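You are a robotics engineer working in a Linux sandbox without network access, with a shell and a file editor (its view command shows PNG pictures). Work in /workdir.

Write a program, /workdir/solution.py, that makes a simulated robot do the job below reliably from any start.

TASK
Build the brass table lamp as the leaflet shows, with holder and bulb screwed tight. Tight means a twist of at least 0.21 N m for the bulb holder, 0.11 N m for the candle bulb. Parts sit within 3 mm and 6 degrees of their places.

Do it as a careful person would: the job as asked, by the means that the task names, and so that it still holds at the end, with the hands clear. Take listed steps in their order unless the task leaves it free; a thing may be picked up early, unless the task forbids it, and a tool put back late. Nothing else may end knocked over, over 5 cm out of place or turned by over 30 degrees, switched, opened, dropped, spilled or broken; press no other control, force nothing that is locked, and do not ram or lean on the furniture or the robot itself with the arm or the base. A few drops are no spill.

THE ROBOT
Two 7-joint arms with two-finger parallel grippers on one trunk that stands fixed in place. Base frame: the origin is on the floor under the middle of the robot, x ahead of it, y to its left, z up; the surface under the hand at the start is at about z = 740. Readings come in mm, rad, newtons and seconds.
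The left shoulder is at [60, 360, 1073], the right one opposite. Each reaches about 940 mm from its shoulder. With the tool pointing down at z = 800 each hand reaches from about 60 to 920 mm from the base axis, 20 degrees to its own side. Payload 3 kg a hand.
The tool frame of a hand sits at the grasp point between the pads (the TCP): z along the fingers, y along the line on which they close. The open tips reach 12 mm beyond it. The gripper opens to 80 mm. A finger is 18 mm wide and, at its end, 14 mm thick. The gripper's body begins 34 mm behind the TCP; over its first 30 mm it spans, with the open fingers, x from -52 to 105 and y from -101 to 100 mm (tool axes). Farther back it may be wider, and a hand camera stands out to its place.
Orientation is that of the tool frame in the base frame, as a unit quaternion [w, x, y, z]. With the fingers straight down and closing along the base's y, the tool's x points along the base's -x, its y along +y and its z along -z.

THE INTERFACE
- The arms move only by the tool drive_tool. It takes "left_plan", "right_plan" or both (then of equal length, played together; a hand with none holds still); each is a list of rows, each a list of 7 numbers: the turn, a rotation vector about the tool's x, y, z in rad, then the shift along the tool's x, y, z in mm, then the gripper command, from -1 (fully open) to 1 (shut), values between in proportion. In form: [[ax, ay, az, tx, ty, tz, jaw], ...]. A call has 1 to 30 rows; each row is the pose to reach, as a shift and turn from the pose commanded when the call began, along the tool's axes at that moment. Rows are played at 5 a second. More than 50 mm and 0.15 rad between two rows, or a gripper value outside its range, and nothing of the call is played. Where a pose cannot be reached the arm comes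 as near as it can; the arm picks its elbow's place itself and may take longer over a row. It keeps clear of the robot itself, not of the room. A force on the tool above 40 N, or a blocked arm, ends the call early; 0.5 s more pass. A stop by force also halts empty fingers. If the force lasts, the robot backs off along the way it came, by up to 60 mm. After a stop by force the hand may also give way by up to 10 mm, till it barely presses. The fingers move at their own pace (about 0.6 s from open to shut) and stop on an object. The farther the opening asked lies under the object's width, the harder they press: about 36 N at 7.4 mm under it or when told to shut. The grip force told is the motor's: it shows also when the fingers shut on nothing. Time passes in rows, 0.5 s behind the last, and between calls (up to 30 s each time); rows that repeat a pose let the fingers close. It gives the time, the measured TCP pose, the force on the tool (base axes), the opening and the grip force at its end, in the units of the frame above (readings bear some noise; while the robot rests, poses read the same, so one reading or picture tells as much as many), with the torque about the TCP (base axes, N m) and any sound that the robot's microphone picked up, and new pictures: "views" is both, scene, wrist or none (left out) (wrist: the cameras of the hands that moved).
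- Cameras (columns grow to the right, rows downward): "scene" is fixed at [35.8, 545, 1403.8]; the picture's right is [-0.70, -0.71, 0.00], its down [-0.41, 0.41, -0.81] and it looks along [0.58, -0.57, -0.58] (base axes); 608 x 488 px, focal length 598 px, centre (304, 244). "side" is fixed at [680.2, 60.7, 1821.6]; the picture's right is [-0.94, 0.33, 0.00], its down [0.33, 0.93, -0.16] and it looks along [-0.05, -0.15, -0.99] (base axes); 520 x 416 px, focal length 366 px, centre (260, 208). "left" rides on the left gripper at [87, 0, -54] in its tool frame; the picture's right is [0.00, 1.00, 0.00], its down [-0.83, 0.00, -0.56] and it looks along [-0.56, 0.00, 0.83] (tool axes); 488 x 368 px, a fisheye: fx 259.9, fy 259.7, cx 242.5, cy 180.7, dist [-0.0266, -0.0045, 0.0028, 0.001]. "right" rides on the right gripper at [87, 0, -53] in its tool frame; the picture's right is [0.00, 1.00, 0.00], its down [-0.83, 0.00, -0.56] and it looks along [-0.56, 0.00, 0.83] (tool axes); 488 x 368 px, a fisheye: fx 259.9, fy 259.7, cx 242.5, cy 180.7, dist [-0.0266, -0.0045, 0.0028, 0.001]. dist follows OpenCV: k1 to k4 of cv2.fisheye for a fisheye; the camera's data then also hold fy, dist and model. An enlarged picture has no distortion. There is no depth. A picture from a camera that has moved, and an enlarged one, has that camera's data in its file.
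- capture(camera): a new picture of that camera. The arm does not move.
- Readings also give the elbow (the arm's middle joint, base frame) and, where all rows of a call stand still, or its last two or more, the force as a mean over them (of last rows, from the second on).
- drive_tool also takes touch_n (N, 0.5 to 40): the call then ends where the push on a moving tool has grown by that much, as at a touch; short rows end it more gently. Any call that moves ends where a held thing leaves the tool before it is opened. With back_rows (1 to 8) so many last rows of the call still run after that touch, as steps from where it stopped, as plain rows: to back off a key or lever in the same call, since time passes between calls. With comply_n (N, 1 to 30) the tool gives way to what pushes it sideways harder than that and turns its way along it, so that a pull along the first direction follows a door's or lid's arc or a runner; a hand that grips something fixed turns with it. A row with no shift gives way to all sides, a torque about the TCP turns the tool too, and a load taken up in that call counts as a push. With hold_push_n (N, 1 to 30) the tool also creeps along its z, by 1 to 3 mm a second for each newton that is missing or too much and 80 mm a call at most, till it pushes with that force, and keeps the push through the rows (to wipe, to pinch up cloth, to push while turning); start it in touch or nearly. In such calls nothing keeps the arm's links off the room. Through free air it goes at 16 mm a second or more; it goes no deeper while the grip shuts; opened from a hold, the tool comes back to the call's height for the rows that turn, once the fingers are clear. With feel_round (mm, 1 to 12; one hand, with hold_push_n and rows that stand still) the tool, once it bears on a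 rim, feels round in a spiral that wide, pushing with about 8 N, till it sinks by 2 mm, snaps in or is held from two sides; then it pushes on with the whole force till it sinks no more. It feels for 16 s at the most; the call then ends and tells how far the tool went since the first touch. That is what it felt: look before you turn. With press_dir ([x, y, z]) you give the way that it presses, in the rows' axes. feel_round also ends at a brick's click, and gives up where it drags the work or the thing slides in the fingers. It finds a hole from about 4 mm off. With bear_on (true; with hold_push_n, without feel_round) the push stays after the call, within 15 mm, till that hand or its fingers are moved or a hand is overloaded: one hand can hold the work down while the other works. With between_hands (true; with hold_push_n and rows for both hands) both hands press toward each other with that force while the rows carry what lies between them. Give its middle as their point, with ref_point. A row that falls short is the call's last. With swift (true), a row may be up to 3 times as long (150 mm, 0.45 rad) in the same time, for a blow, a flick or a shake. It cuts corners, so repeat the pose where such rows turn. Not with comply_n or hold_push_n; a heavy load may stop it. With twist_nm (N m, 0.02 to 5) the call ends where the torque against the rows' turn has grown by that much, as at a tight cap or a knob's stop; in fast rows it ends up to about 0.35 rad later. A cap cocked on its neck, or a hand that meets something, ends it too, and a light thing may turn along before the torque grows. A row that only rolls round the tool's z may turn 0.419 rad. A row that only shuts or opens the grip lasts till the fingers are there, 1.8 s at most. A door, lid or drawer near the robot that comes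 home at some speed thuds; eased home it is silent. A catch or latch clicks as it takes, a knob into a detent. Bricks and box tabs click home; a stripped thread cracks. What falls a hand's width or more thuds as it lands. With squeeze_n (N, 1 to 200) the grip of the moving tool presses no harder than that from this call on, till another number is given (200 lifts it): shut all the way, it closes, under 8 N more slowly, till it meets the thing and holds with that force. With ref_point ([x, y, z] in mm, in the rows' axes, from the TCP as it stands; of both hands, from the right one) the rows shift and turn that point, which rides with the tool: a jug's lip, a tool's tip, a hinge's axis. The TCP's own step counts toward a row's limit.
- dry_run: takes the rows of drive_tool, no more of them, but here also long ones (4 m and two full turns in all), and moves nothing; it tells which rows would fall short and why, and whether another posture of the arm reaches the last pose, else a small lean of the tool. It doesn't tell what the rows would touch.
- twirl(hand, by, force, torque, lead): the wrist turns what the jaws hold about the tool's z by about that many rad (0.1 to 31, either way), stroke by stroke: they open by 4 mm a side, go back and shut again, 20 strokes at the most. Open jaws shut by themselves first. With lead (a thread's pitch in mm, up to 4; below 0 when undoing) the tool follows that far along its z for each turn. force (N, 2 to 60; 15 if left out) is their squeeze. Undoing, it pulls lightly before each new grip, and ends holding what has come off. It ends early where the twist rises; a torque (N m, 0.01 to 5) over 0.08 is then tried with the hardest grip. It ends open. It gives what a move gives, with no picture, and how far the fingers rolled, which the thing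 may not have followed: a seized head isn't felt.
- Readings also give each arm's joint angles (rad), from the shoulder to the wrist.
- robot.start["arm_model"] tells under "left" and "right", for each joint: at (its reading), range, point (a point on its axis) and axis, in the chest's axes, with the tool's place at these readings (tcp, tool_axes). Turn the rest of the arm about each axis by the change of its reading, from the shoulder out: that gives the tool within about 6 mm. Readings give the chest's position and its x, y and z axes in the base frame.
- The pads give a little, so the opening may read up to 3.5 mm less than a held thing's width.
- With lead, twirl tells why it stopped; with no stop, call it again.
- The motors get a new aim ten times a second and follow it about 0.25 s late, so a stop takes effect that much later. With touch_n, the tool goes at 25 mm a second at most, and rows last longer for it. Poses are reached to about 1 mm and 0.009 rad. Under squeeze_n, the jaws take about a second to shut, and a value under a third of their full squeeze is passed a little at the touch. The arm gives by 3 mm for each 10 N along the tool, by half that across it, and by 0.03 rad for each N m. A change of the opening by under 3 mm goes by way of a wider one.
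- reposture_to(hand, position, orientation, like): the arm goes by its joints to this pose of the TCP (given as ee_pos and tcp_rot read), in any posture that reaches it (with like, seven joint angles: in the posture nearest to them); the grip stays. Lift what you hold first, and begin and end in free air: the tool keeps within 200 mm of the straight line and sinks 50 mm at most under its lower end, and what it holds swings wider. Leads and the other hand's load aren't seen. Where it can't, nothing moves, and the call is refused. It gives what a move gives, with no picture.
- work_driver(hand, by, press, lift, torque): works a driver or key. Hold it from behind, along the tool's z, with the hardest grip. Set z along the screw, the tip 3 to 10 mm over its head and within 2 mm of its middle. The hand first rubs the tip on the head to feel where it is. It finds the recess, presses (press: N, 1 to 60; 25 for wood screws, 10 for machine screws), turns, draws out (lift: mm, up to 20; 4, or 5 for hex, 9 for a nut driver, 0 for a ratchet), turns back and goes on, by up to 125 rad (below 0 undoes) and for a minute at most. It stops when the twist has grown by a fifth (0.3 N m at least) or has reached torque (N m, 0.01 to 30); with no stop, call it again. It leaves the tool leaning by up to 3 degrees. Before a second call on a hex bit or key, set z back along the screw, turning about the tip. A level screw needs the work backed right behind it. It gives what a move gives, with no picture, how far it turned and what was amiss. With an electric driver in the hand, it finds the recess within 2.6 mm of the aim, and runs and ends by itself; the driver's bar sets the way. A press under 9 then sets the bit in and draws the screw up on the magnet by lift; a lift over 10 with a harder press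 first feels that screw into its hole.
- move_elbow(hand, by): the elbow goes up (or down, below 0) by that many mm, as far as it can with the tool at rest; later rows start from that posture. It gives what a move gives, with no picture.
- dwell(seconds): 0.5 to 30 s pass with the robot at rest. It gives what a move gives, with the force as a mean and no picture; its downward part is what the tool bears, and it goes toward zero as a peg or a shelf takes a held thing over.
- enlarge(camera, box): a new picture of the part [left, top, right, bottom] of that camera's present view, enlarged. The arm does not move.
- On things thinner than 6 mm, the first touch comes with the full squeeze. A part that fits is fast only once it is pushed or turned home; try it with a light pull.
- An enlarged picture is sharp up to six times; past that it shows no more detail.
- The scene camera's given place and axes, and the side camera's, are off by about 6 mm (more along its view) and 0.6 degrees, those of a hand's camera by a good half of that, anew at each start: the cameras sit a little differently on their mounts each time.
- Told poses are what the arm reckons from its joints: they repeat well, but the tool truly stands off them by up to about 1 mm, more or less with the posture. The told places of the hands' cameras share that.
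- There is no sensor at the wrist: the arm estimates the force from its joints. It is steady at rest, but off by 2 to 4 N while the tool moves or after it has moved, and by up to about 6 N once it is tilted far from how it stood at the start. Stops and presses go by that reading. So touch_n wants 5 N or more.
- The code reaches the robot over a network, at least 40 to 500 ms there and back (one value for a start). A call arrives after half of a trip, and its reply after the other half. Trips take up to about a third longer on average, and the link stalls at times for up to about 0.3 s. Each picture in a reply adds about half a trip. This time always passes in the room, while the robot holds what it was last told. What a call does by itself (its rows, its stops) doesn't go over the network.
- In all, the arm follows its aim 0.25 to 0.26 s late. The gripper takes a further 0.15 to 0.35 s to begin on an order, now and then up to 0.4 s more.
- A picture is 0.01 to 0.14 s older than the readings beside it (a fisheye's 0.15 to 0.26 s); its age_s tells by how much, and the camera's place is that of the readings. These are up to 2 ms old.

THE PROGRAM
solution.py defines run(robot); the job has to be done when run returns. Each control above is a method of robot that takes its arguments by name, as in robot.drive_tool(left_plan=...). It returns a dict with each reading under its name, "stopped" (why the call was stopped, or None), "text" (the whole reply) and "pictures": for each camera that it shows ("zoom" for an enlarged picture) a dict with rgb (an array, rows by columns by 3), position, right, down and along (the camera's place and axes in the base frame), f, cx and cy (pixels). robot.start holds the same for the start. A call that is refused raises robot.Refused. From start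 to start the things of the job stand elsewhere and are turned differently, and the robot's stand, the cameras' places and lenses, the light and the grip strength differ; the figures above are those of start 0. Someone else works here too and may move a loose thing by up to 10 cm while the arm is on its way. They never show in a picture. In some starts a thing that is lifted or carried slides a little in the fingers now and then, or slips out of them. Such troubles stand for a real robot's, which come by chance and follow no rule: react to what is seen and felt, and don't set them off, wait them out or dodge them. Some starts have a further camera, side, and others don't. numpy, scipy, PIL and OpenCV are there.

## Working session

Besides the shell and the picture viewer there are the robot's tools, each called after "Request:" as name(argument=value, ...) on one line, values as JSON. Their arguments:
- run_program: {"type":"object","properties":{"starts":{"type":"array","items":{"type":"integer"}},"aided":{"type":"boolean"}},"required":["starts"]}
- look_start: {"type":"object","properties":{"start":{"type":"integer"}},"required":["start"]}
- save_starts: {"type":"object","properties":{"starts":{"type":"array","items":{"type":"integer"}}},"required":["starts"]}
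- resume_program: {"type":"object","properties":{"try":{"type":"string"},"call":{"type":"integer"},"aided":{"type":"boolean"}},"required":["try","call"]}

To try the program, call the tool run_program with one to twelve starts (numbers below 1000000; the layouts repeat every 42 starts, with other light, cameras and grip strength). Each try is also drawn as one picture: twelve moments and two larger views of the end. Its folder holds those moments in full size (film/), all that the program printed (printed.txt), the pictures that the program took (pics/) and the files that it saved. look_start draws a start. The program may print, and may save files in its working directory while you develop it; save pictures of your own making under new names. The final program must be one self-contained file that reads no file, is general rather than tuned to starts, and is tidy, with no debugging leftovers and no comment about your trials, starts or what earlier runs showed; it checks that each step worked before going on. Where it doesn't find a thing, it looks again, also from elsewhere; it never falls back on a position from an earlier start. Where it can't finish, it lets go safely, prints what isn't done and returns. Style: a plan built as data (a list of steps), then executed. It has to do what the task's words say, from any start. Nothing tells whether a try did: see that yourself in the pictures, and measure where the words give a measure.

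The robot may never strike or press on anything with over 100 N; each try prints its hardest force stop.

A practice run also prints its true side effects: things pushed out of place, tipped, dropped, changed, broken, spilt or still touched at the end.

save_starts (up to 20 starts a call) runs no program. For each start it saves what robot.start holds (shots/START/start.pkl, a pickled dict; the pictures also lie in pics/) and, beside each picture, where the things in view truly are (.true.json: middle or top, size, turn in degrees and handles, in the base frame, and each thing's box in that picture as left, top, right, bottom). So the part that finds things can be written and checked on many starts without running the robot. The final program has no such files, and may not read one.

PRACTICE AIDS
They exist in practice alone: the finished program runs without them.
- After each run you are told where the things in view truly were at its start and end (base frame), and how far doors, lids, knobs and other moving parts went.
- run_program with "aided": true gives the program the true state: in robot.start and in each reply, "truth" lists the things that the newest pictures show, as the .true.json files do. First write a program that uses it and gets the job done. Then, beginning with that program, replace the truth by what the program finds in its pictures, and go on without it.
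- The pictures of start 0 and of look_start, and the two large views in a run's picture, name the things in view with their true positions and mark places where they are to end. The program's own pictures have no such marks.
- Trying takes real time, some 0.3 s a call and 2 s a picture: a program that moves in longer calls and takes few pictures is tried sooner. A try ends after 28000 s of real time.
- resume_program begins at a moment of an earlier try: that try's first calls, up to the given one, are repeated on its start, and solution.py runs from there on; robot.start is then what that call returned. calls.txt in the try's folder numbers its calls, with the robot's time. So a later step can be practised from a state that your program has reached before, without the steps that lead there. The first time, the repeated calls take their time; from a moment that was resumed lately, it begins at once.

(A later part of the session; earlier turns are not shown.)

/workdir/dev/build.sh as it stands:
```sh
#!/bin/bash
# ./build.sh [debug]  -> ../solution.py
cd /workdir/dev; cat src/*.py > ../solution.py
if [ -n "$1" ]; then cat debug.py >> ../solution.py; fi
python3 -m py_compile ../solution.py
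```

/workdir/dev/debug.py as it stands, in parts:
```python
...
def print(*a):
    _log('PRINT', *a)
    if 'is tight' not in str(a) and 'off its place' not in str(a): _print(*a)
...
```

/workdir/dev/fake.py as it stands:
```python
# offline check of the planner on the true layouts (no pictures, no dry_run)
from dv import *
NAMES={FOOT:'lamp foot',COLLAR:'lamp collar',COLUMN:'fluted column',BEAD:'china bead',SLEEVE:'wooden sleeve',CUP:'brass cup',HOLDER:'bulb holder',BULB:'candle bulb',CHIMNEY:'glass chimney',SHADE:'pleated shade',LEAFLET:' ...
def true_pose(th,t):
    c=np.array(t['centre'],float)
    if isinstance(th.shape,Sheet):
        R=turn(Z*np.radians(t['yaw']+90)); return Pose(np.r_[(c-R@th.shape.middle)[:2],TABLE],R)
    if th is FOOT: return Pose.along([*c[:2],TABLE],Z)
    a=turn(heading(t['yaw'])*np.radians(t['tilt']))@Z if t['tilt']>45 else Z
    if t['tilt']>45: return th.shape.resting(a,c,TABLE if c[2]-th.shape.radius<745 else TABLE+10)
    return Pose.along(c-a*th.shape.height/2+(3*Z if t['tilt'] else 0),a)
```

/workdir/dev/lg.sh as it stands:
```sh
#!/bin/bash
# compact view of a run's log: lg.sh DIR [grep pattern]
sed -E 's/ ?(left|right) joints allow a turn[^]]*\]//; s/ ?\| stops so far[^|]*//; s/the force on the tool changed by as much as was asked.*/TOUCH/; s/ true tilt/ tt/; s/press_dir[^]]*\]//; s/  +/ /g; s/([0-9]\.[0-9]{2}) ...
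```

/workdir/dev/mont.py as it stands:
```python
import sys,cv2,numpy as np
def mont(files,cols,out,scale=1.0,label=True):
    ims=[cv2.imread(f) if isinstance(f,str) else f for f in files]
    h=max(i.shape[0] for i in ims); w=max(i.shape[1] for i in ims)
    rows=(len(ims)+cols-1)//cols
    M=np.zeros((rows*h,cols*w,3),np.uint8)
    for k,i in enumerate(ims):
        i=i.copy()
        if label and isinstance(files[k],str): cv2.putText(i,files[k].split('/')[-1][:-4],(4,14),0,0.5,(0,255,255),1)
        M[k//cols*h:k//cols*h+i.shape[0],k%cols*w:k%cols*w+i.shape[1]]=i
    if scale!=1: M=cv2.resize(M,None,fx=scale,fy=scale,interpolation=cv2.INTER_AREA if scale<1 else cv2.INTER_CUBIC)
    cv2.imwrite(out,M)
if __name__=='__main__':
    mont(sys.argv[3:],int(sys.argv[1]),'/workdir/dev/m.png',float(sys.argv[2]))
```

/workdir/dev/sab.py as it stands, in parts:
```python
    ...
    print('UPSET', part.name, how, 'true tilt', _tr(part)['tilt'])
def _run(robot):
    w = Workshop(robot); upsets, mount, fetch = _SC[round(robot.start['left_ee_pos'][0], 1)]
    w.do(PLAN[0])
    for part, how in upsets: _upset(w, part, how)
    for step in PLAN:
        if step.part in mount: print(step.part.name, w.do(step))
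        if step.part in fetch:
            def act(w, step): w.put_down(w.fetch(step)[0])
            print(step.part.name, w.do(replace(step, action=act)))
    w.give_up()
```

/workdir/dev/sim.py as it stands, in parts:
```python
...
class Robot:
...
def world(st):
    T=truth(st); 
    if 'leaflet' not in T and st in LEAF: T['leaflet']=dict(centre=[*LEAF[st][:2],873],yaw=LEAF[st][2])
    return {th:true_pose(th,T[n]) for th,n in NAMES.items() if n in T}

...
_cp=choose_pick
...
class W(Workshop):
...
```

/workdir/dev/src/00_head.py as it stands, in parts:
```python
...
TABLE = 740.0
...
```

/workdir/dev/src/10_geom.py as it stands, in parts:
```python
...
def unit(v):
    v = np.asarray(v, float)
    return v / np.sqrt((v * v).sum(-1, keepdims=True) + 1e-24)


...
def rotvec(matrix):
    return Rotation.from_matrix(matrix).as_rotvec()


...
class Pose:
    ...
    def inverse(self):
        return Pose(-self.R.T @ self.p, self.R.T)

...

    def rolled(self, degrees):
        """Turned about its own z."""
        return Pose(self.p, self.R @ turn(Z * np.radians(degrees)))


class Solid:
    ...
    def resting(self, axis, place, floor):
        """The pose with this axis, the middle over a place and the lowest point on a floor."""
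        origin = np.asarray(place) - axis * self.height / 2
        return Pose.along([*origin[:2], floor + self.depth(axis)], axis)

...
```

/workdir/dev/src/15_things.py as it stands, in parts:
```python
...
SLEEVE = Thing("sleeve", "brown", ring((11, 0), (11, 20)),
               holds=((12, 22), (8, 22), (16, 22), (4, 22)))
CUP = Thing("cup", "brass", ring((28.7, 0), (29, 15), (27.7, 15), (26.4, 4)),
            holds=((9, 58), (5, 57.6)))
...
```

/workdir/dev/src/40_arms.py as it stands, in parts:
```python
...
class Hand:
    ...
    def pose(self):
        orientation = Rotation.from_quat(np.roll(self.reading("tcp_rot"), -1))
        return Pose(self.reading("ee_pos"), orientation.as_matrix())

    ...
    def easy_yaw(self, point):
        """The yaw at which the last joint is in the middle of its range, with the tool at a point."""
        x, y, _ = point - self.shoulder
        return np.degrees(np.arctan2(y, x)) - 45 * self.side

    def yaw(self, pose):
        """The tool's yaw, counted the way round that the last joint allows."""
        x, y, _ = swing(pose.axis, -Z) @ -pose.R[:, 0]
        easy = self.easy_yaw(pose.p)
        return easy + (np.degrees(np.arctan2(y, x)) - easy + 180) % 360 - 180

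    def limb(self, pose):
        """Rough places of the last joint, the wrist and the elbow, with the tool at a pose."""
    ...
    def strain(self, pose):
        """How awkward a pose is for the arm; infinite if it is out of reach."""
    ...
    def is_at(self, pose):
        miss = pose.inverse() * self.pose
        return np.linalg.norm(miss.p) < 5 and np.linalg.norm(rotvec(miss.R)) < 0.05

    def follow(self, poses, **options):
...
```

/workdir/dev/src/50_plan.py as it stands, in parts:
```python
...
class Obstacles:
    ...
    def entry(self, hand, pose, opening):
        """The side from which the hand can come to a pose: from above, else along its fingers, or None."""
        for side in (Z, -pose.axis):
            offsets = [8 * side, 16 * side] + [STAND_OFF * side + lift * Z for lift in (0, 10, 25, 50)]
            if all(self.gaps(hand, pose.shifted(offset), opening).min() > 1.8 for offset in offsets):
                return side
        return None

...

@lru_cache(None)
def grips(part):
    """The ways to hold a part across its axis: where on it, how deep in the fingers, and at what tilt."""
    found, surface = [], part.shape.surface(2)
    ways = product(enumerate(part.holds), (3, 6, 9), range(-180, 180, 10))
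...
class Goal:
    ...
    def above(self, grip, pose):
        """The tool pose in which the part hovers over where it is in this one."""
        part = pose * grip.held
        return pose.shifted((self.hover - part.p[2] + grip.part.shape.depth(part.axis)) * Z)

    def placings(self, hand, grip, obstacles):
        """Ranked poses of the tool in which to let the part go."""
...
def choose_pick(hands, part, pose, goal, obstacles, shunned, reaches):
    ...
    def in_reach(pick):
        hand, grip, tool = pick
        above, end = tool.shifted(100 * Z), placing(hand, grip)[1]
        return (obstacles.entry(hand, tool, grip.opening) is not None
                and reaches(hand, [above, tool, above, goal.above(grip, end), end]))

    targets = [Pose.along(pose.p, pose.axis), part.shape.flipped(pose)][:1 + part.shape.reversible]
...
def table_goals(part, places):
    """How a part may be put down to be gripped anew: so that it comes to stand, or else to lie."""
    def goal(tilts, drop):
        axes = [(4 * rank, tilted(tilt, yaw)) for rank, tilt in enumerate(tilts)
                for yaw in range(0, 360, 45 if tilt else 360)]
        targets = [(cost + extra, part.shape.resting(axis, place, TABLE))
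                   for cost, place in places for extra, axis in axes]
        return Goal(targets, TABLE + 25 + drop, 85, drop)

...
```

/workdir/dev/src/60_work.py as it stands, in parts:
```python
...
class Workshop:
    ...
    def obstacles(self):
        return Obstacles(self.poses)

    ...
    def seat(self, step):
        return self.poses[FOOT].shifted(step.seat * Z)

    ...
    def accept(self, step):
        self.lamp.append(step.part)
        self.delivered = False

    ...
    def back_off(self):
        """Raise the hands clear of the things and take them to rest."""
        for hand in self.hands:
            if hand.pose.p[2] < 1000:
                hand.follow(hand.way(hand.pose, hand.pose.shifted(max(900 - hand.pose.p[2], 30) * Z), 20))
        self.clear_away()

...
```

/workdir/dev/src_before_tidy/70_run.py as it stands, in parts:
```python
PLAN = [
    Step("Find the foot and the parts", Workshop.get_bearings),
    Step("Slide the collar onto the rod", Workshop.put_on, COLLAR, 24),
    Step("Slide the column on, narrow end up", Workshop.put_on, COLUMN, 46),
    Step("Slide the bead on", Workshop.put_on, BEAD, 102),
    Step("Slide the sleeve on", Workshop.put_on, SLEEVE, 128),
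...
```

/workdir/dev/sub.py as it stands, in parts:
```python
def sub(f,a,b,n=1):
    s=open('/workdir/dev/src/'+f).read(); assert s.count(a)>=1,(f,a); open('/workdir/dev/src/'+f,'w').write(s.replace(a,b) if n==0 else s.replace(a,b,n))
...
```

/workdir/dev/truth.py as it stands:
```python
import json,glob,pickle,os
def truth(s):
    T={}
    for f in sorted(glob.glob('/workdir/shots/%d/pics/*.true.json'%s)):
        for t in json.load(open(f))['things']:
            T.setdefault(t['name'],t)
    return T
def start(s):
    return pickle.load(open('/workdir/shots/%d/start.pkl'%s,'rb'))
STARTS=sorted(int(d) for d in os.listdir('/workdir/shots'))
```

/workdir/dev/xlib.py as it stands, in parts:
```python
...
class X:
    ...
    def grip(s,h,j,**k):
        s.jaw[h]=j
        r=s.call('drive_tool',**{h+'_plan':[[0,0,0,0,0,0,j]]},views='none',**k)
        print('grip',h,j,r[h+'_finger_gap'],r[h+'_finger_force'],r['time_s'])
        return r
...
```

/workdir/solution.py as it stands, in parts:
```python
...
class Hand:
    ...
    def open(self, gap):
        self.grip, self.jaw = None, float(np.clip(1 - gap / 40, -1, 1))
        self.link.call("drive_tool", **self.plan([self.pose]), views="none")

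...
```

Request:
run_program(starts=[8,3,17], aided=true)

```text
start 8: the program ran to its end; ended at 2955 s after 1848 calls; force stops 0; side effects: none; picture: runs/024_start8/film.png
truly, at the start (base frame, mm): lamp foot middle [498.0, 152.0, 821.0], turned 21.0 degrees; lamp collar middle [636.0, 522.0, 751.0], turned -20.0 degrees; fluted column middle [371.0, 287.0, 768.0], turned 76.0 degrees; china bead middle [445.0, 269.0, 753.0], turned -8.0 degrees; wooden sleeve middle [768.0, 162.0, 750.0], turned -4.0 degrees; brass cup middle [699.0, 145.0, 747.0], turned 87.0 degrees; glass chimney middle [535.0, -252.0, 796.0], turned 65.0 degrees; pleated shade middle [728.0, -181.0, 794.0], turned 174.0 degrees; bulb holder middle [673.0, 73.0, 760.0], turned -98.0 degrees; candle bulb middle [466.0, -178.0, 775.0], turned 108.0 degrees; parts board middle [640.0, -65.0, 754.0], turned -90.0 degrees; peg board middle [600.0, 350.0, 751.0], turned -90.0 degrees
truly, at the end (base frame, mm): lamp foot middle [498.0, 151.0, 821.0], turned 22.0 degrees; lamp collar middle [498.0, 151.0, 775.0], turned -70.0 degrees; fluted column middle [497.0, 152.0, 814.0], turned 19.0 degrees; china bead middle [498.0, 152.0, 855.0], turned -11.0 degrees; wooden sleeve middle [351.0, -131.0, 750.0], turned 1.0 degrees; brass cup middle [497.0, 151.0, 875.0], turned 4.0 degrees; glass chimney middle [535.0, -252.0, 796.0], turned 65.0 degrees; pleated shade middle [728.0, -181.0, 794.0], turned 174.0 degrees; bulb holder middle [673.0, 73.0, 760.0], turned -98.0 degrees; candle bulb middle [466.0, -178.0, 775.0], turned 108.0 degrees; peg board middle [600.0, 350.0, 751.0], turned -90.0 degrees
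UPSET cup flip true tilt 180
UPSET bead flip true tilt 180
UPSET sleeve flip true tilt 180
collar True
column True
bead True
Slide the sleeve on: there is no way to take the sleeve.
Slide the sleeve on: there is no way to take the sleeve.
Slide the sleeve on: there is no way to take the sleeve.
Slide the sleeve on: there is no way to take the sleeve.
Slide the sleeve on: there is no way to take the sleeve.
Slide the sleeve on: there is no way to take the sleeve.
Slide the sleeve on: there is no way to take the sleeve.
Slide the sleeve on: there is no way to take the sleeve.
sleeve False
Slide the cup on, open side up: the cup is not in its place.
Slide the cup on, open side up: the cup is not to be seen.
Slide the cup on, open side up: the cup is not to be seen.
Slide the cup on, open side up: the cup is not to be seen.
Slide the cup on, open side up: the cup is not to be seen.
Slide the cup on, open side up: the cup is not to be seen.
Slide the cup on, open side up: the cup is not to be seen.
Slide the cup on, open side up: the cup is not to be seen.
cup False

start 3: the program ran to its end; ended at 560 s after 293 calls; force stops 0; side effects: none; picture: runs/024_start3/film.png
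truly, at the start (base frame, mm): lamp foot middle [714.0, -75.0, 821.0], turned 96.0 degrees; lamp collar middle [578.0, 233.0, 751.0], turned 170.0 degrees; fluted column middle [451.0, 109.0, 768.0], turned 146.0 degrees; china bead middle [809.0, 53.0, 753.0], turned -49.0 degrees; wooden sleeve middle [436.0, -57.0, 750.0], turned 166.0 degrees; brass cup middle [794.0, -210.0, 757.0], turned -86.0 degrees; glass chimney middle [639.0, -191.0, 806.0], turned 18.0 degrees; pleated shade middle [764.0, -330.0, 797.0], turned 89.0 degrees; bulb holder middle [504.0, -158.0, 760.0], turned 93.0 degrees; candle bulb middle [509.0, -315.0, 775.0], turned -70.0 degrees; parts board middle [703.0, -286.0, 754.0], turned -89.0 degrees; peg board middle [650.0, 100.0, 751.0], turned -90.0 degrees
truly, at the end (base frame, mm): lamp foot middle [714.0, -75.0, 821.0], turned 96.0 degrees; lamp collar middle [714.0, -75.0, 775.0], turned 150.0 degrees; fluted column middle [451.0, 109.0, 768.0], turned 146.0 degrees; china bead middle [809.0, 53.0, 753.0], turned -49.0 degrees; wooden sleeve middle [436.0, -57.0, 750.0], turned 166.0 degrees; brass cup middle [380.0, 30.0, 747.0], turned -126.0 degrees; glass chimney middle [639.0, -191.0, 806.0], turned 18.0 degrees; pleated shade middle [764.0, -330.0, 797.0], turned 89.0 degrees; bulb holder middle [504.0, -158.0, 760.0], turned 93.0 degrees; candle bulb middle [509.0, -315.0, 775.0], turned -70.0 degrees
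UPSET collar flip true tilt 0
UPSET cup flip true tilt 0
collar True
cup True

start 17: the program ran to its end; ended at 490 s after 284 calls; force stops 0; side effects: none; picture: runs/024_start17/film.png
truly, at the start (base frame, mm): lamp foot middle [446.0, -105.0, 821.0], turned 147.0 degrees; lamp collar middle [559.0, 267.0, 751.0], turned -23.0 degrees; fluted column middle [418.0, 83.0, 768.0], turned 145.0 degrees; china bead middle [616.0, -52.0, 753.0], turned 144.0 degrees; wooden sleeve middle [610.0, 15.0, 760.0], turned 26.0 degrees; brass cup middle [715.0, -141.0, 747.0], turned -76.0 degrees; glass chimney middle [473.0, -335.0, 806.0], turned -68.0 degrees; pleated shade middle [688.0, -431.0, 793.0], turned 117.0 degrees; bulb holder middle [610.0, -145.0, 760.0], turned 164.0 degrees; candle bulb middle [478.0, -445.0, 775.0], turned -179.0 degrees; peg board middle [551.0, 97.0, 751.0], turned -95.0 degrees; parts board middle [590.0, -315.0, 754.0], turned -90.0 degrees; leaflet middle [864.0, -41.0, 873.0], turned -90.0 degrees
truly, at the end (base frame, mm): lamp foot middle [446.0, -105.0, 821.0], turned 147.0 degrees; lamp collar middle [446.0, -105.0, 775.0], turned -63.0 degrees; fluted column middle [418.0, 83.0, 768.0], turned 145.0 degrees; china bead middle [616.0, -52.0, 753.0], turned 144.0 degrees; wooden sleeve middle [610.0, 15.0, 760.0], turned 26.0 degrees; brass cup middle [341.0, 10.0, 747.0], turned -136.0 degrees; glass chimney middle [473.0, -335.0, 806.0], turned -68.0 degrees; pleated shade middle [688.0, -431.0, 793.0], turned 117.0 degrees; bulb holder middle [610.0, -145.0, 760.0], turned 164.0 degrees; candle bulb middle [478.0, -445.0, 775.0], turned -179.0 degrees; parts board middle [590.0, -315.0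, 754.0], turned -90.0 degrees
UPSET collar flip true tilt 0
UPSET cup flip true tilt 0
collar True
cup True
```

```bash
cd /workdir; dev/lg.sh runs/024_start8 . 190 | awk '/do Slide the sleeve/{f=1} f' | head -60; echo; dev/lg.sh runs/024_start3 . 170 | grep -B14 "UPSET collar" | head -40
```

```text
 616 1162.4 do Slide the sleeve on
 616 1162.4 back_off
 618 1168.9 unwind
 619 1169.9 unwound right [ 380. -440.1 1099.8] [-13. -41. -1. 152. -1. 69. -13.]
 619 1169.9 confirm sleeve 
 631 1182.0 identify 6.4s score 0.75 sleeve at [ 350.4 -131.2 749.7] tilt 179.9 | err [-0.6 -0.2 -0.3] tt 180
 631 1182.0 recheck 
 631 1182.0 grasp sleeve 
 631 1182.0 pick none 23.4s
 631 1182.0 pick none 23.7s
 632 1182.0 dry right hand would fall short: row 8, 9 (row 8: joint 2, 7 at its end (1 is at the shoulder); short by 8.0 mm and 1.11 ra
 633 1182.0 dry right hand would fall short: row 8, 9 (row 8: joint 2, 7 at its end (1 is at the shoulder); short by 8.0 mm and 1.1 rad;
 634 1182.0 dry right hand would fall short: row 8, 9 (row 8: joint 2, 7 at its end (1 is at the shoulder); short by 7.0 mm and 1.11 ra
 635 1182.0 dry right hand would fall short: row 8, 9 (row 8: joint 2, 7 at its end (1 is at the shoulder); short by 8.0 mm and 1.1 rad;
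 636 1182.0 dry right hand would fall short: row 8, 9 (row 8: joint 2, 7 at its end (1 is at the shoulder); short by 7.0 mm and 1.11 ra
 637 1182.0 dry right hand would fall short: row 8, 9 (row 8: joint 2, 7 at its end (1 is at the shoulder); short by 8.0 mm and 1.11 ra
 638 1182.0 dry right hand would fall short: row 8, 9 (row 8: joint 2, 7 at its end (1 is at the shoulder); short by 7.0 mm and 1.11 ra
 639 1182.0 dry right hand would fall short: row 8, 9 (row 8: joint 2, 7 at its end (1 is at the shoulder); short by 8.0 mm and 1.11 ra
 640 1182.0 dry right hand would fall short: row 8, 9 (row 8: joint 2, 7 at its end (1 is at the shoulder); short by 8.0 mm and 1.11 ra
 641 1182.0 dry right hand would fall short: row 8, 9 (row 8: joint 2, 7 at its end (1 is at the shoulder); short by 8.0 mm and 1.1 rad;
 642 1182.0 dry right hand would fall short: row 8, 9 (row 8: joint 2, 7 at its end (1 is at the shoulder); short by 7.0 mm and 1.11 ra
 643 1182.0 dry right hand would fall short: row 8, 9 (row 8: joint 2, 7 at its end (1 is at the shoulder); short by 8.0 mm and 1.1 rad;
 644 1182.0 dry right hand would fall short: row 8, 9 (row 8: joint 2, 7 at its end (1 is at the shoulder); short by 7.0 mm and 1.11 ra
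 645 1182.0 dry right hand would fall short: row 8, 9 (row 8: joint 2, 7 at its end (1 is at the shoulder); short by 8.0 mm and 1.1 rad;
 646 1182.0 dry right hand would fall short: row 4, 5, 6, 7, 8, 9 (row 4: joint 7 at its end (1 is at the shoulder); short by 2.0 mm and
 647 1182.0 dry right hand would fall short: row 8, 9 (row 8: joint 2, 7 at its end (1 is at the shoulder); short by 7.0 mm and 1.11 ra
 648 1182.0 dry right hand would fall short: row 7, 8, 9 (row 7: joint 7 at its end (1 is at the shoulder); short by 63.0 mm and 0.89 ra
 649 1182.0 dry right hand would fall short: row 8, 9 (row 8: joint 2, 7 at its end (1 is at the shoulder); short by 8.0 mm and 1.11 ra
 650 1182.0 dry right hand would fall short: row 8, 9 (row 8: joint 2, 7 at its end (1 is at the shoulder); short by 7.0 mm and 1.11 ra
 651 1182.0 dry right hand would fall short: row 8, 9 (row 8: joint 2, 7 at its end (1 is at the shoulder); short by 8.0 mm and 1.11 ra
 652 1182.0 dry right hand would fall short: row 8, 9 (row 8: joint 2, 7 at its end (1 is at the shoulder); short by 7.0 mm and 1.11 ra
 653 1182.0 dry right hand would fall short: row 8, 9, 10 (row 8: joint 7 at its end (1 is at the shoulder); short by 47.0 mm and 0.66 
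 654 1182.0 dry right hand would fall short: row 8, 9 (row 8: joint 2, 7 at its end (1 is at the shoulder); short by 8.0 mm and 1.1 rad;
 655 1182.0 dry right hand would fall short: row 8, 9 (row 8: joint 2, 7 at its end (1 is at the shoulder); short by 8.0 mm and 1.11 ra
 656 1182.0 dry right hand would fall short: row 8, 9 (row 8: joint 2, 7 at its end (1 is at the shoulder); short by 7.0 mm and 1.11 ra
 657 1182.0 dry right hand would fall short: row 8, 9 (row 8: joint 2, 7 at its end (1 is at the shoulder); short by 8.0 mm and 1.1 rad;
 658 1182.0 dry right hand would fall short: row 8, 9 (row 8: joint 2, 7 at its end (1 is at the shoulder); short by 7.0 mm and 1.11 ra
 659 1182.0 dry right hand would fall short: row 8, 9 (row 8: joint 2, 7 at its end (1 is at the shoulder); short by 8.0 mm and 1.11 ra
 660 1182.0 dry right hand would fall short: row 8, 9 (row 8: joint 2, 7 at its end (1 is at the shoulder); short by 7.0 mm and 1.11 ra
 661 1182.0 dry right hand would fall short: row 8, 9 (row 8: joint 2, 7 at its end (1 is at the shoulder); short by 8.0 mm and 1.11 ra
 662 1182.0 dry right hand would fall short: row 8, 9 (row 8: joint 2, 7 at its end (1 is at the shoulder); short by 6.0 mm and 1.11 ra
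 663 1182.0 dry right hand would fall short: row 8, 9 (row 8: joint 2, 7 at its end (1 is at the shoulder); short by 8.0 mm and 1.1 rad;
 664 1182.0 dry right hand would fall short: row 8, 9 (row 8: joint 2, 7 at its end (1 is at the shoulder); short by 7.0 mm and 1.11 ra
 665 1182.0 dry right hand would fall short: row 8, 9 (row 8: joint 2, 7 at its end (1 is at the shoulder); short by 8.0 mm and 1.1 rad;
 666 1182.0 dry right hand would fall short: row 4, 5, 6, 7, 8, 9 (row 4: joint 7 at its end (1 is at the shoulder); short by 1.0 mm and
 667 1182.0 dry right hand would fall short: row 8, 9 (row 8: joint 2, 7 at its end (1 is at the shoulder); short by 7.0 mm and 1.11 ra
 668 1182.0 dry right hand would fall short: row 4, 5, 6, 7, 8, 9 (row 4: joint 7 at its end (1 is at the shoulder); short by 2.0 mm and
 669 1182.0 dry right hand would fall short: row 7, 8, 9 (row 7: joint 7 at its end (1 is at the shoulder); short by 64.0 mm and 0.89 ra
 670 1182.0 dry right hand would fall short: row 8, 9 (row 8: joint 2, 7 at its end (1 is at the shoulder); short by 7.0 mm and 1.11 ra
 671 1182.0 dry right hand would fall short: row 8, 9 (row 8: joint 2, 7 at its end (1 is at the shoulder); short by 7.0 mm and 1.11 ra
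 671 1182.0 pick none 27.6s
 671 1182.0 make_room sleeve
 671 1182.0 PRINT Slide the sleeve on: there is no way to take the sleeve.
 671 1182.0 back_off
 674 1224.0 unwind
 675 1225.1 unwound right [ 380.3 -440.4 1099.4] [-14. -41. -0. 152. -0. 69. -14.]
 675 1225.1 confirm sleeve 
 687 1237.2 identify 6.5s score 0.75 sleeve at [ 350.6 -131.2 749.5] tilt 179.9 | err [-0.4 -0.2 -0.5] tt 180
 687 1237.2 recheck 
 687 1237.2 grasp sleeve 

 77 138.0 sightings 0.9s score 0.50 bulb holder at [ 504.6 -156.2 765. ] tilt 180.0 | err [0.6 1.8 5. ] tt 0
 77 138.0 sightings 0.6s score 0.45 sleeve at [436.6 -54.6 755. ] tilt 0.0 | err [0.6 2.4 5. ] tt 0
 77 138.0 sightings 0.9s score 0.50 bulb holder at [ 504.6 -156.2 765. ] tilt 180.0 | err [0.6 1.8 5. ] tt 0
 77 138.0 sightings 0.7s score 0.45 sleeve at [436.6 -54.6 755. ] tilt 0.0 | err [0.6 2.4 5. ] tt 0
 77 138.0 back_off
 78 154.3 unwind
 79 155.4 unwound right [ 379.8 -440.5 1100.2] [-13. -41. -1. 152. -0. 69. -14.]
 79 155.4 confirm collar 
 91 169.8 identify 2.1s score 0.77 collar at [578.1 232.8 750.2] tilt 0.0 | err [ 0.1 -0.2 -0.8] tt 0
 91 169.8 recheck 
 91 169.8 grasp collar 
 91 169.8 pick none 8.2s
 91 169.8 pick none 8.2s
 91 169.8 no take
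 91 169.8 PRINT UPSET collar flip tt 0
```

```bash
cd /workdir/dev; export OMP_NUM_THREADS=1; cat > t40.py <<'E'
import sim
from sim import *
import dv
R=Robot(8); w=W(R); w.poses=world(8); w.bounds=(np.array([280,-600]),np.array([1100,600]))
for step in PLAN[1:4]: w.poses[step.part]=w.seat(step); w.accept(step)
w.poses[SLEEVE]=SLEEVE.shape.resting(-Z,np.array([350,-131,0]),TABLE)
w.poses[CUP]=CUP.shape.resting(-Z,np.array([350,0,0]),TABLE)
w.back_off()
seen=[]
def reaches(hand,st):
    seen.append(1)
    if len(seen)%6==1:
        for p in (st[1],st[-1]):
            last,wrist,elbow=hand.limb(p)
            d=unit(wrist-last)@p.R
            print(hand.name,p.p,'axis',p.axis,'x',p.R[:,0],'twist %.0f'%(hand.yaw(p)-hand.easy_yaw(p.p)),'j7est %.0f'%np.degrees(np.arctan2(d[1],d[0])),'strain %.1f'%hand.strain(p))
    return False
g=w.table_goals(SLEEVE,w.poses[SLEEVE].p)[-1]
sim._cp(w.hands,SLEEVE,w.poses[SLEEVE],g,w.obstacles(),[],reaches)
h=w.hands[1]; p=h.rest; last,wrist,elbow=h.limb(p); d=unit(wrist-last)@p.R; print('rest',np.degrees(np.arctan2(d[1],d[0])))
print(R.start['arm_model']['right'])
E
python3 t40.py
```

```text
right [ 352.89 -134.45  759.79] axis [-0.32  0.38 -0.87] x [ 0.56 -0.66 -0.5 ] twist 47 j7est 116 strain 0.4
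right [ 366.93 -326.93  770.5 ] axis [-0.61  0.61 -0.5 ] x [-0.35  0.35  0.87] twist -96 j7est -35 strain 0.4
right [ 352.89 -134.45  759.79] axis [-0.32  0.38 -0.87] x [ 0.56 -0.66 -0.5 ] twist 47 j7est 116 strain 0.4
right [ 366.93 -326.93  770.5 ] axis [-0.61  0.61 -0.5 ] x [-0.35  0.35  0.87] twist -96 j7est -35 strain 0.4
right [ 354.43 -130.22  759.79] axis [-0.49 -0.09 -0.87] x [ 0.85  0.15 -0.5 ] twist 107 j7est 160 strain 0.6
right [ 366.93 -326.93  770.5 ] axis [-0.61  0.61 -0.5 ] x [-0.35  0.35  0.87] twist -96 j7est -35 strain 0.4
right [ 350.96 -132.15  758.6 ] axis [-0.32  0.38 -0.87] x [ 0.56 -0.66 -0.5 ] twist 47 j7est 116 strain 0.4
right [ 366.08 -326.08  767.5 ] axis [-0.61  0.61 -0.5 ] x [-0.35  0.35  0.87] twist -96 j7est -35 strain 0.4
right [ 350.75 -132.3   758.6 ] axis [-0.25  0.43 -0.87] x [ 0.43 -0.75 -0.5 ] twist 37 j7est 108 strain 0.6
right [ 366.08 -326.08  767.5 ] axis [-0.61  0.61 -0.5 ] x [-0.35  0.35  0.87] twist -96 j7est -35 strain 0.4
right [ 353.  -131.   761.2] axis [-0.5  -0.   -0.87] x [ 0.87  0.   -0.5 ] twist 97 j7est 152 strain 0.4
right [ 367.92 -327.92  769.  ] axis [-0.61  0.61 -0.5 ] x [-0.35  0.35  0.87] twist -96 j7est -35 strain 0.4
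right [ 352.95 -130.48  761.2 ] axis [-0.49 -0.09 -0.87] x [ 0.85  0.15 -0.5 ] twist 107 j7est 159 strain 0.6
right [ 367.92 -327.92  769.  ] axis [-0.61  0.61 -0.5 ] x [-0.35  0.35  0.87] twist -96 j7est -35 strain 0.4
rest 14.05309392829298
{'at': [0.51016, -0.04887, 0.07871, 2.31256, 0.00489, 0.8779, 0.58538], 'range': [[-2.86234, 2.86234], [-1.72788, 1.72788], [-2.86234, 2.86234], [0.10472, 3.03687], [-2.86234, 2.86234], [-0.57596, 3.12414], [-3.64774, 2.07694]], 'point': [[60.0, -360.0, 0.0], [60.0, -360.0, 0.0], [46.5, -367.5, 315.6], [115.0, -321.8, 319.6], [404.9, -129.0, 137.8], [404.9, -129.0, 137.8], [478.3, -80.4, 30.8]], 'axis': [[0.0, 0.0, 1.0], [-0.4883, 0.8727, 0.0], [-0.0426, -0.0239, 0.9988], [-0.5554, 0.8316, -0.0038], [0.6412, 0.4252, -0.6388], [-0.5527, 0.8334, 0.0], [-0.0001, -0.0001, -1.0]], 'slides': [False, False, False, False, False, False, False], 'tcp': [478.3, -80.4, -69.2], 'tool_axes': [[-1.0, -0.0002, 0.0001], [-0.0002, 1.0, -0.0001], [-0.0001, -0.0001, -1.0]]}
```

```bash
cd /workdir; for d in runs/021_* runs/023_*; do echo -n "$(basename $d):$(grep -c '   dry' $d/log.txt) "; done; echo; cat runs/021_*/log.txt | grep '   dry' | sed -E 's/.*\(row [0-9]+: //; s/; short.*//' | sort | uniq -c | sort -rn | head
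cd dev; cat > /tmp/e.py <<'E'
import sys; sys.path.insert(0,'/workdir/dev')
from sub import *
sub('50_plan.py','''    @lru_cache(None)
    def placing(hand, grip):
        return next(goal.placings(hand, grip, obstacles), (np.inf, None))
''','''    refused = {hand: [] for hand in hands}      # tool poses at the goal that proved out of reach

    @lru_cache(None)
    def placing(hand, grip):
        fresh = ((cost, end) for cost, end in goal.placings(hand, grip, obstacles)
                 if not any(end.is_near(other, 60, 15) for other in refused[hand]))
        return next(fresh, (np.inf, None))
''')
sub('50_plan.py','''        return (obstacles.entry(hand, tool, grip.opening) is not None
                and reaches(hand, [above, tool, above, goal.above(grip, end), end]))
''','''        if end is None or obstacles.entry(hand, tool, grip.opening) is None:
            return False
        if reaches(hand, [above, tool, above, goal.above(grip, end), end]):
            return True
        if reaches(hand, [above, tool]):
            refused[hand].append(end)
            placing.cache_clear()
        return False
''')
sub('10_geom.py','''    def rolled(self, degrees):''','''    def is_near(self, other, distance, degrees):
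        miss = self.inverse() * other
        return np.linalg.norm(miss.p) < distance and np.linalg.norm(rotvec(miss.R)) < np.radians(degrees)

    def rolled(self, degrees):''')
sub('40_arms.py','''        miss = pose.inverse() * self.pose
        return np.linalg.norm(miss.p) < 5 and np.linalg.norm(rotvec(miss.R)) < 0.05
''','''        return self.pose.is_near(pose, 5, 3)
''')
E
python3 /tmp/e.py; python3 lint.py | grep '^[0-9]'
```

```text
021_start11:0 021_start14:0 021_start16:5 021_start20:0 021_start24:0 021_start28:0 021_start39:0 021_start41:0 021_start5:0 021_start7:53 023_start1:0 023_start10:0 023_start17:0 023_start3:0 023_start8:5 
     46 the arm would meet the other arm
     12 joint 7 at its end (1 is at the shoulder)
```

```bash
cd /workdir; dev/lg.sh runs/021_start7 'dry|^ *[0-9]+ +[0-9.]+ (do|grasp|measure_foot|inspect|confirm|calibrate|put_down|PRINT)|pick' 130 | awk '{k=$3" "$4" "$(NF-8)} /dry/{c++; if(c>1) next} !/dry/{if(c>1) print "     ... x"c; c=0} {print}' | grep -B3 -A4 dry | head -70
```

```text
awk: cmd. line:1: (FILENAME=- FNR=2) fatal: attempt to access field -4
```

```bash
cd /workdir; dev/lg.sh runs/021_start7 'dry|^ *[0-9]+ +[0-9.]+ (do|grasp|measure_foot|inspect|confirm|calibrate|put_down|PRINT)|pick' 130 | awk '/dry/{c++; if(c>1) next} !/dry/{if(c>1) print "     ... x"c; c=0} {print}' | grep -B2 -A3 dry | head -70
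```

```text
 351 584.4 confirm bulb holder 
 359 591.9 grasp bulb holder 
 363 606.4 dry left hand would fall short: row 3, 5, 6, 7 (row 3: the arm would meet the other arm; short by 21.0 mm and 0.05 rad;
     ... x40
 402 606.4 pick none 3.2s
 403 606.4 dry left hand would fall short: row 3, 5, 6, 7 (row 3: the arm would meet the other arm; short by 21.0 mm and 0.05 rad;
     ... x13
 416 606.4 pick 1.7s left [ 335.2 -326. 773.6] yaw -120 lean 10 held [ 1.7 0. 12.8] [-9.9 0. ] open 44 gaps [ 7. 13.1 20. ]
 426 633.3 measure_foot left 
```

```bash
cd /workdir/dev; python3 - <<'E'
s=open('sab.py').read()
s=s.replace("def _run(robot):\n","_plain = _run\ndef _run(robot):\n    if round(robot.start['left_ee_pos'][0], 1) != 556.2: return _plain(robot)\n")
open('sab.py','w').write(s)
E
./build.sh debug; cat sab.py >> ../solution.py; python3 -m py_compile ../solution.py; export OMP_NUM_THREADS=1; timeout 300 python3 sim.py as 2 20
```

```text
2 collar column/l22/f70 rise30 bead sleeve/l20/f20 cup - holder/l20/f70 holder bulb himney shade sim 514 cpu 33
20 collar column/l32/f60/10s/X bead/l38/f50 sleeve/l10/f10 cup holder bulb himney shade sim 495 cpu 26
```

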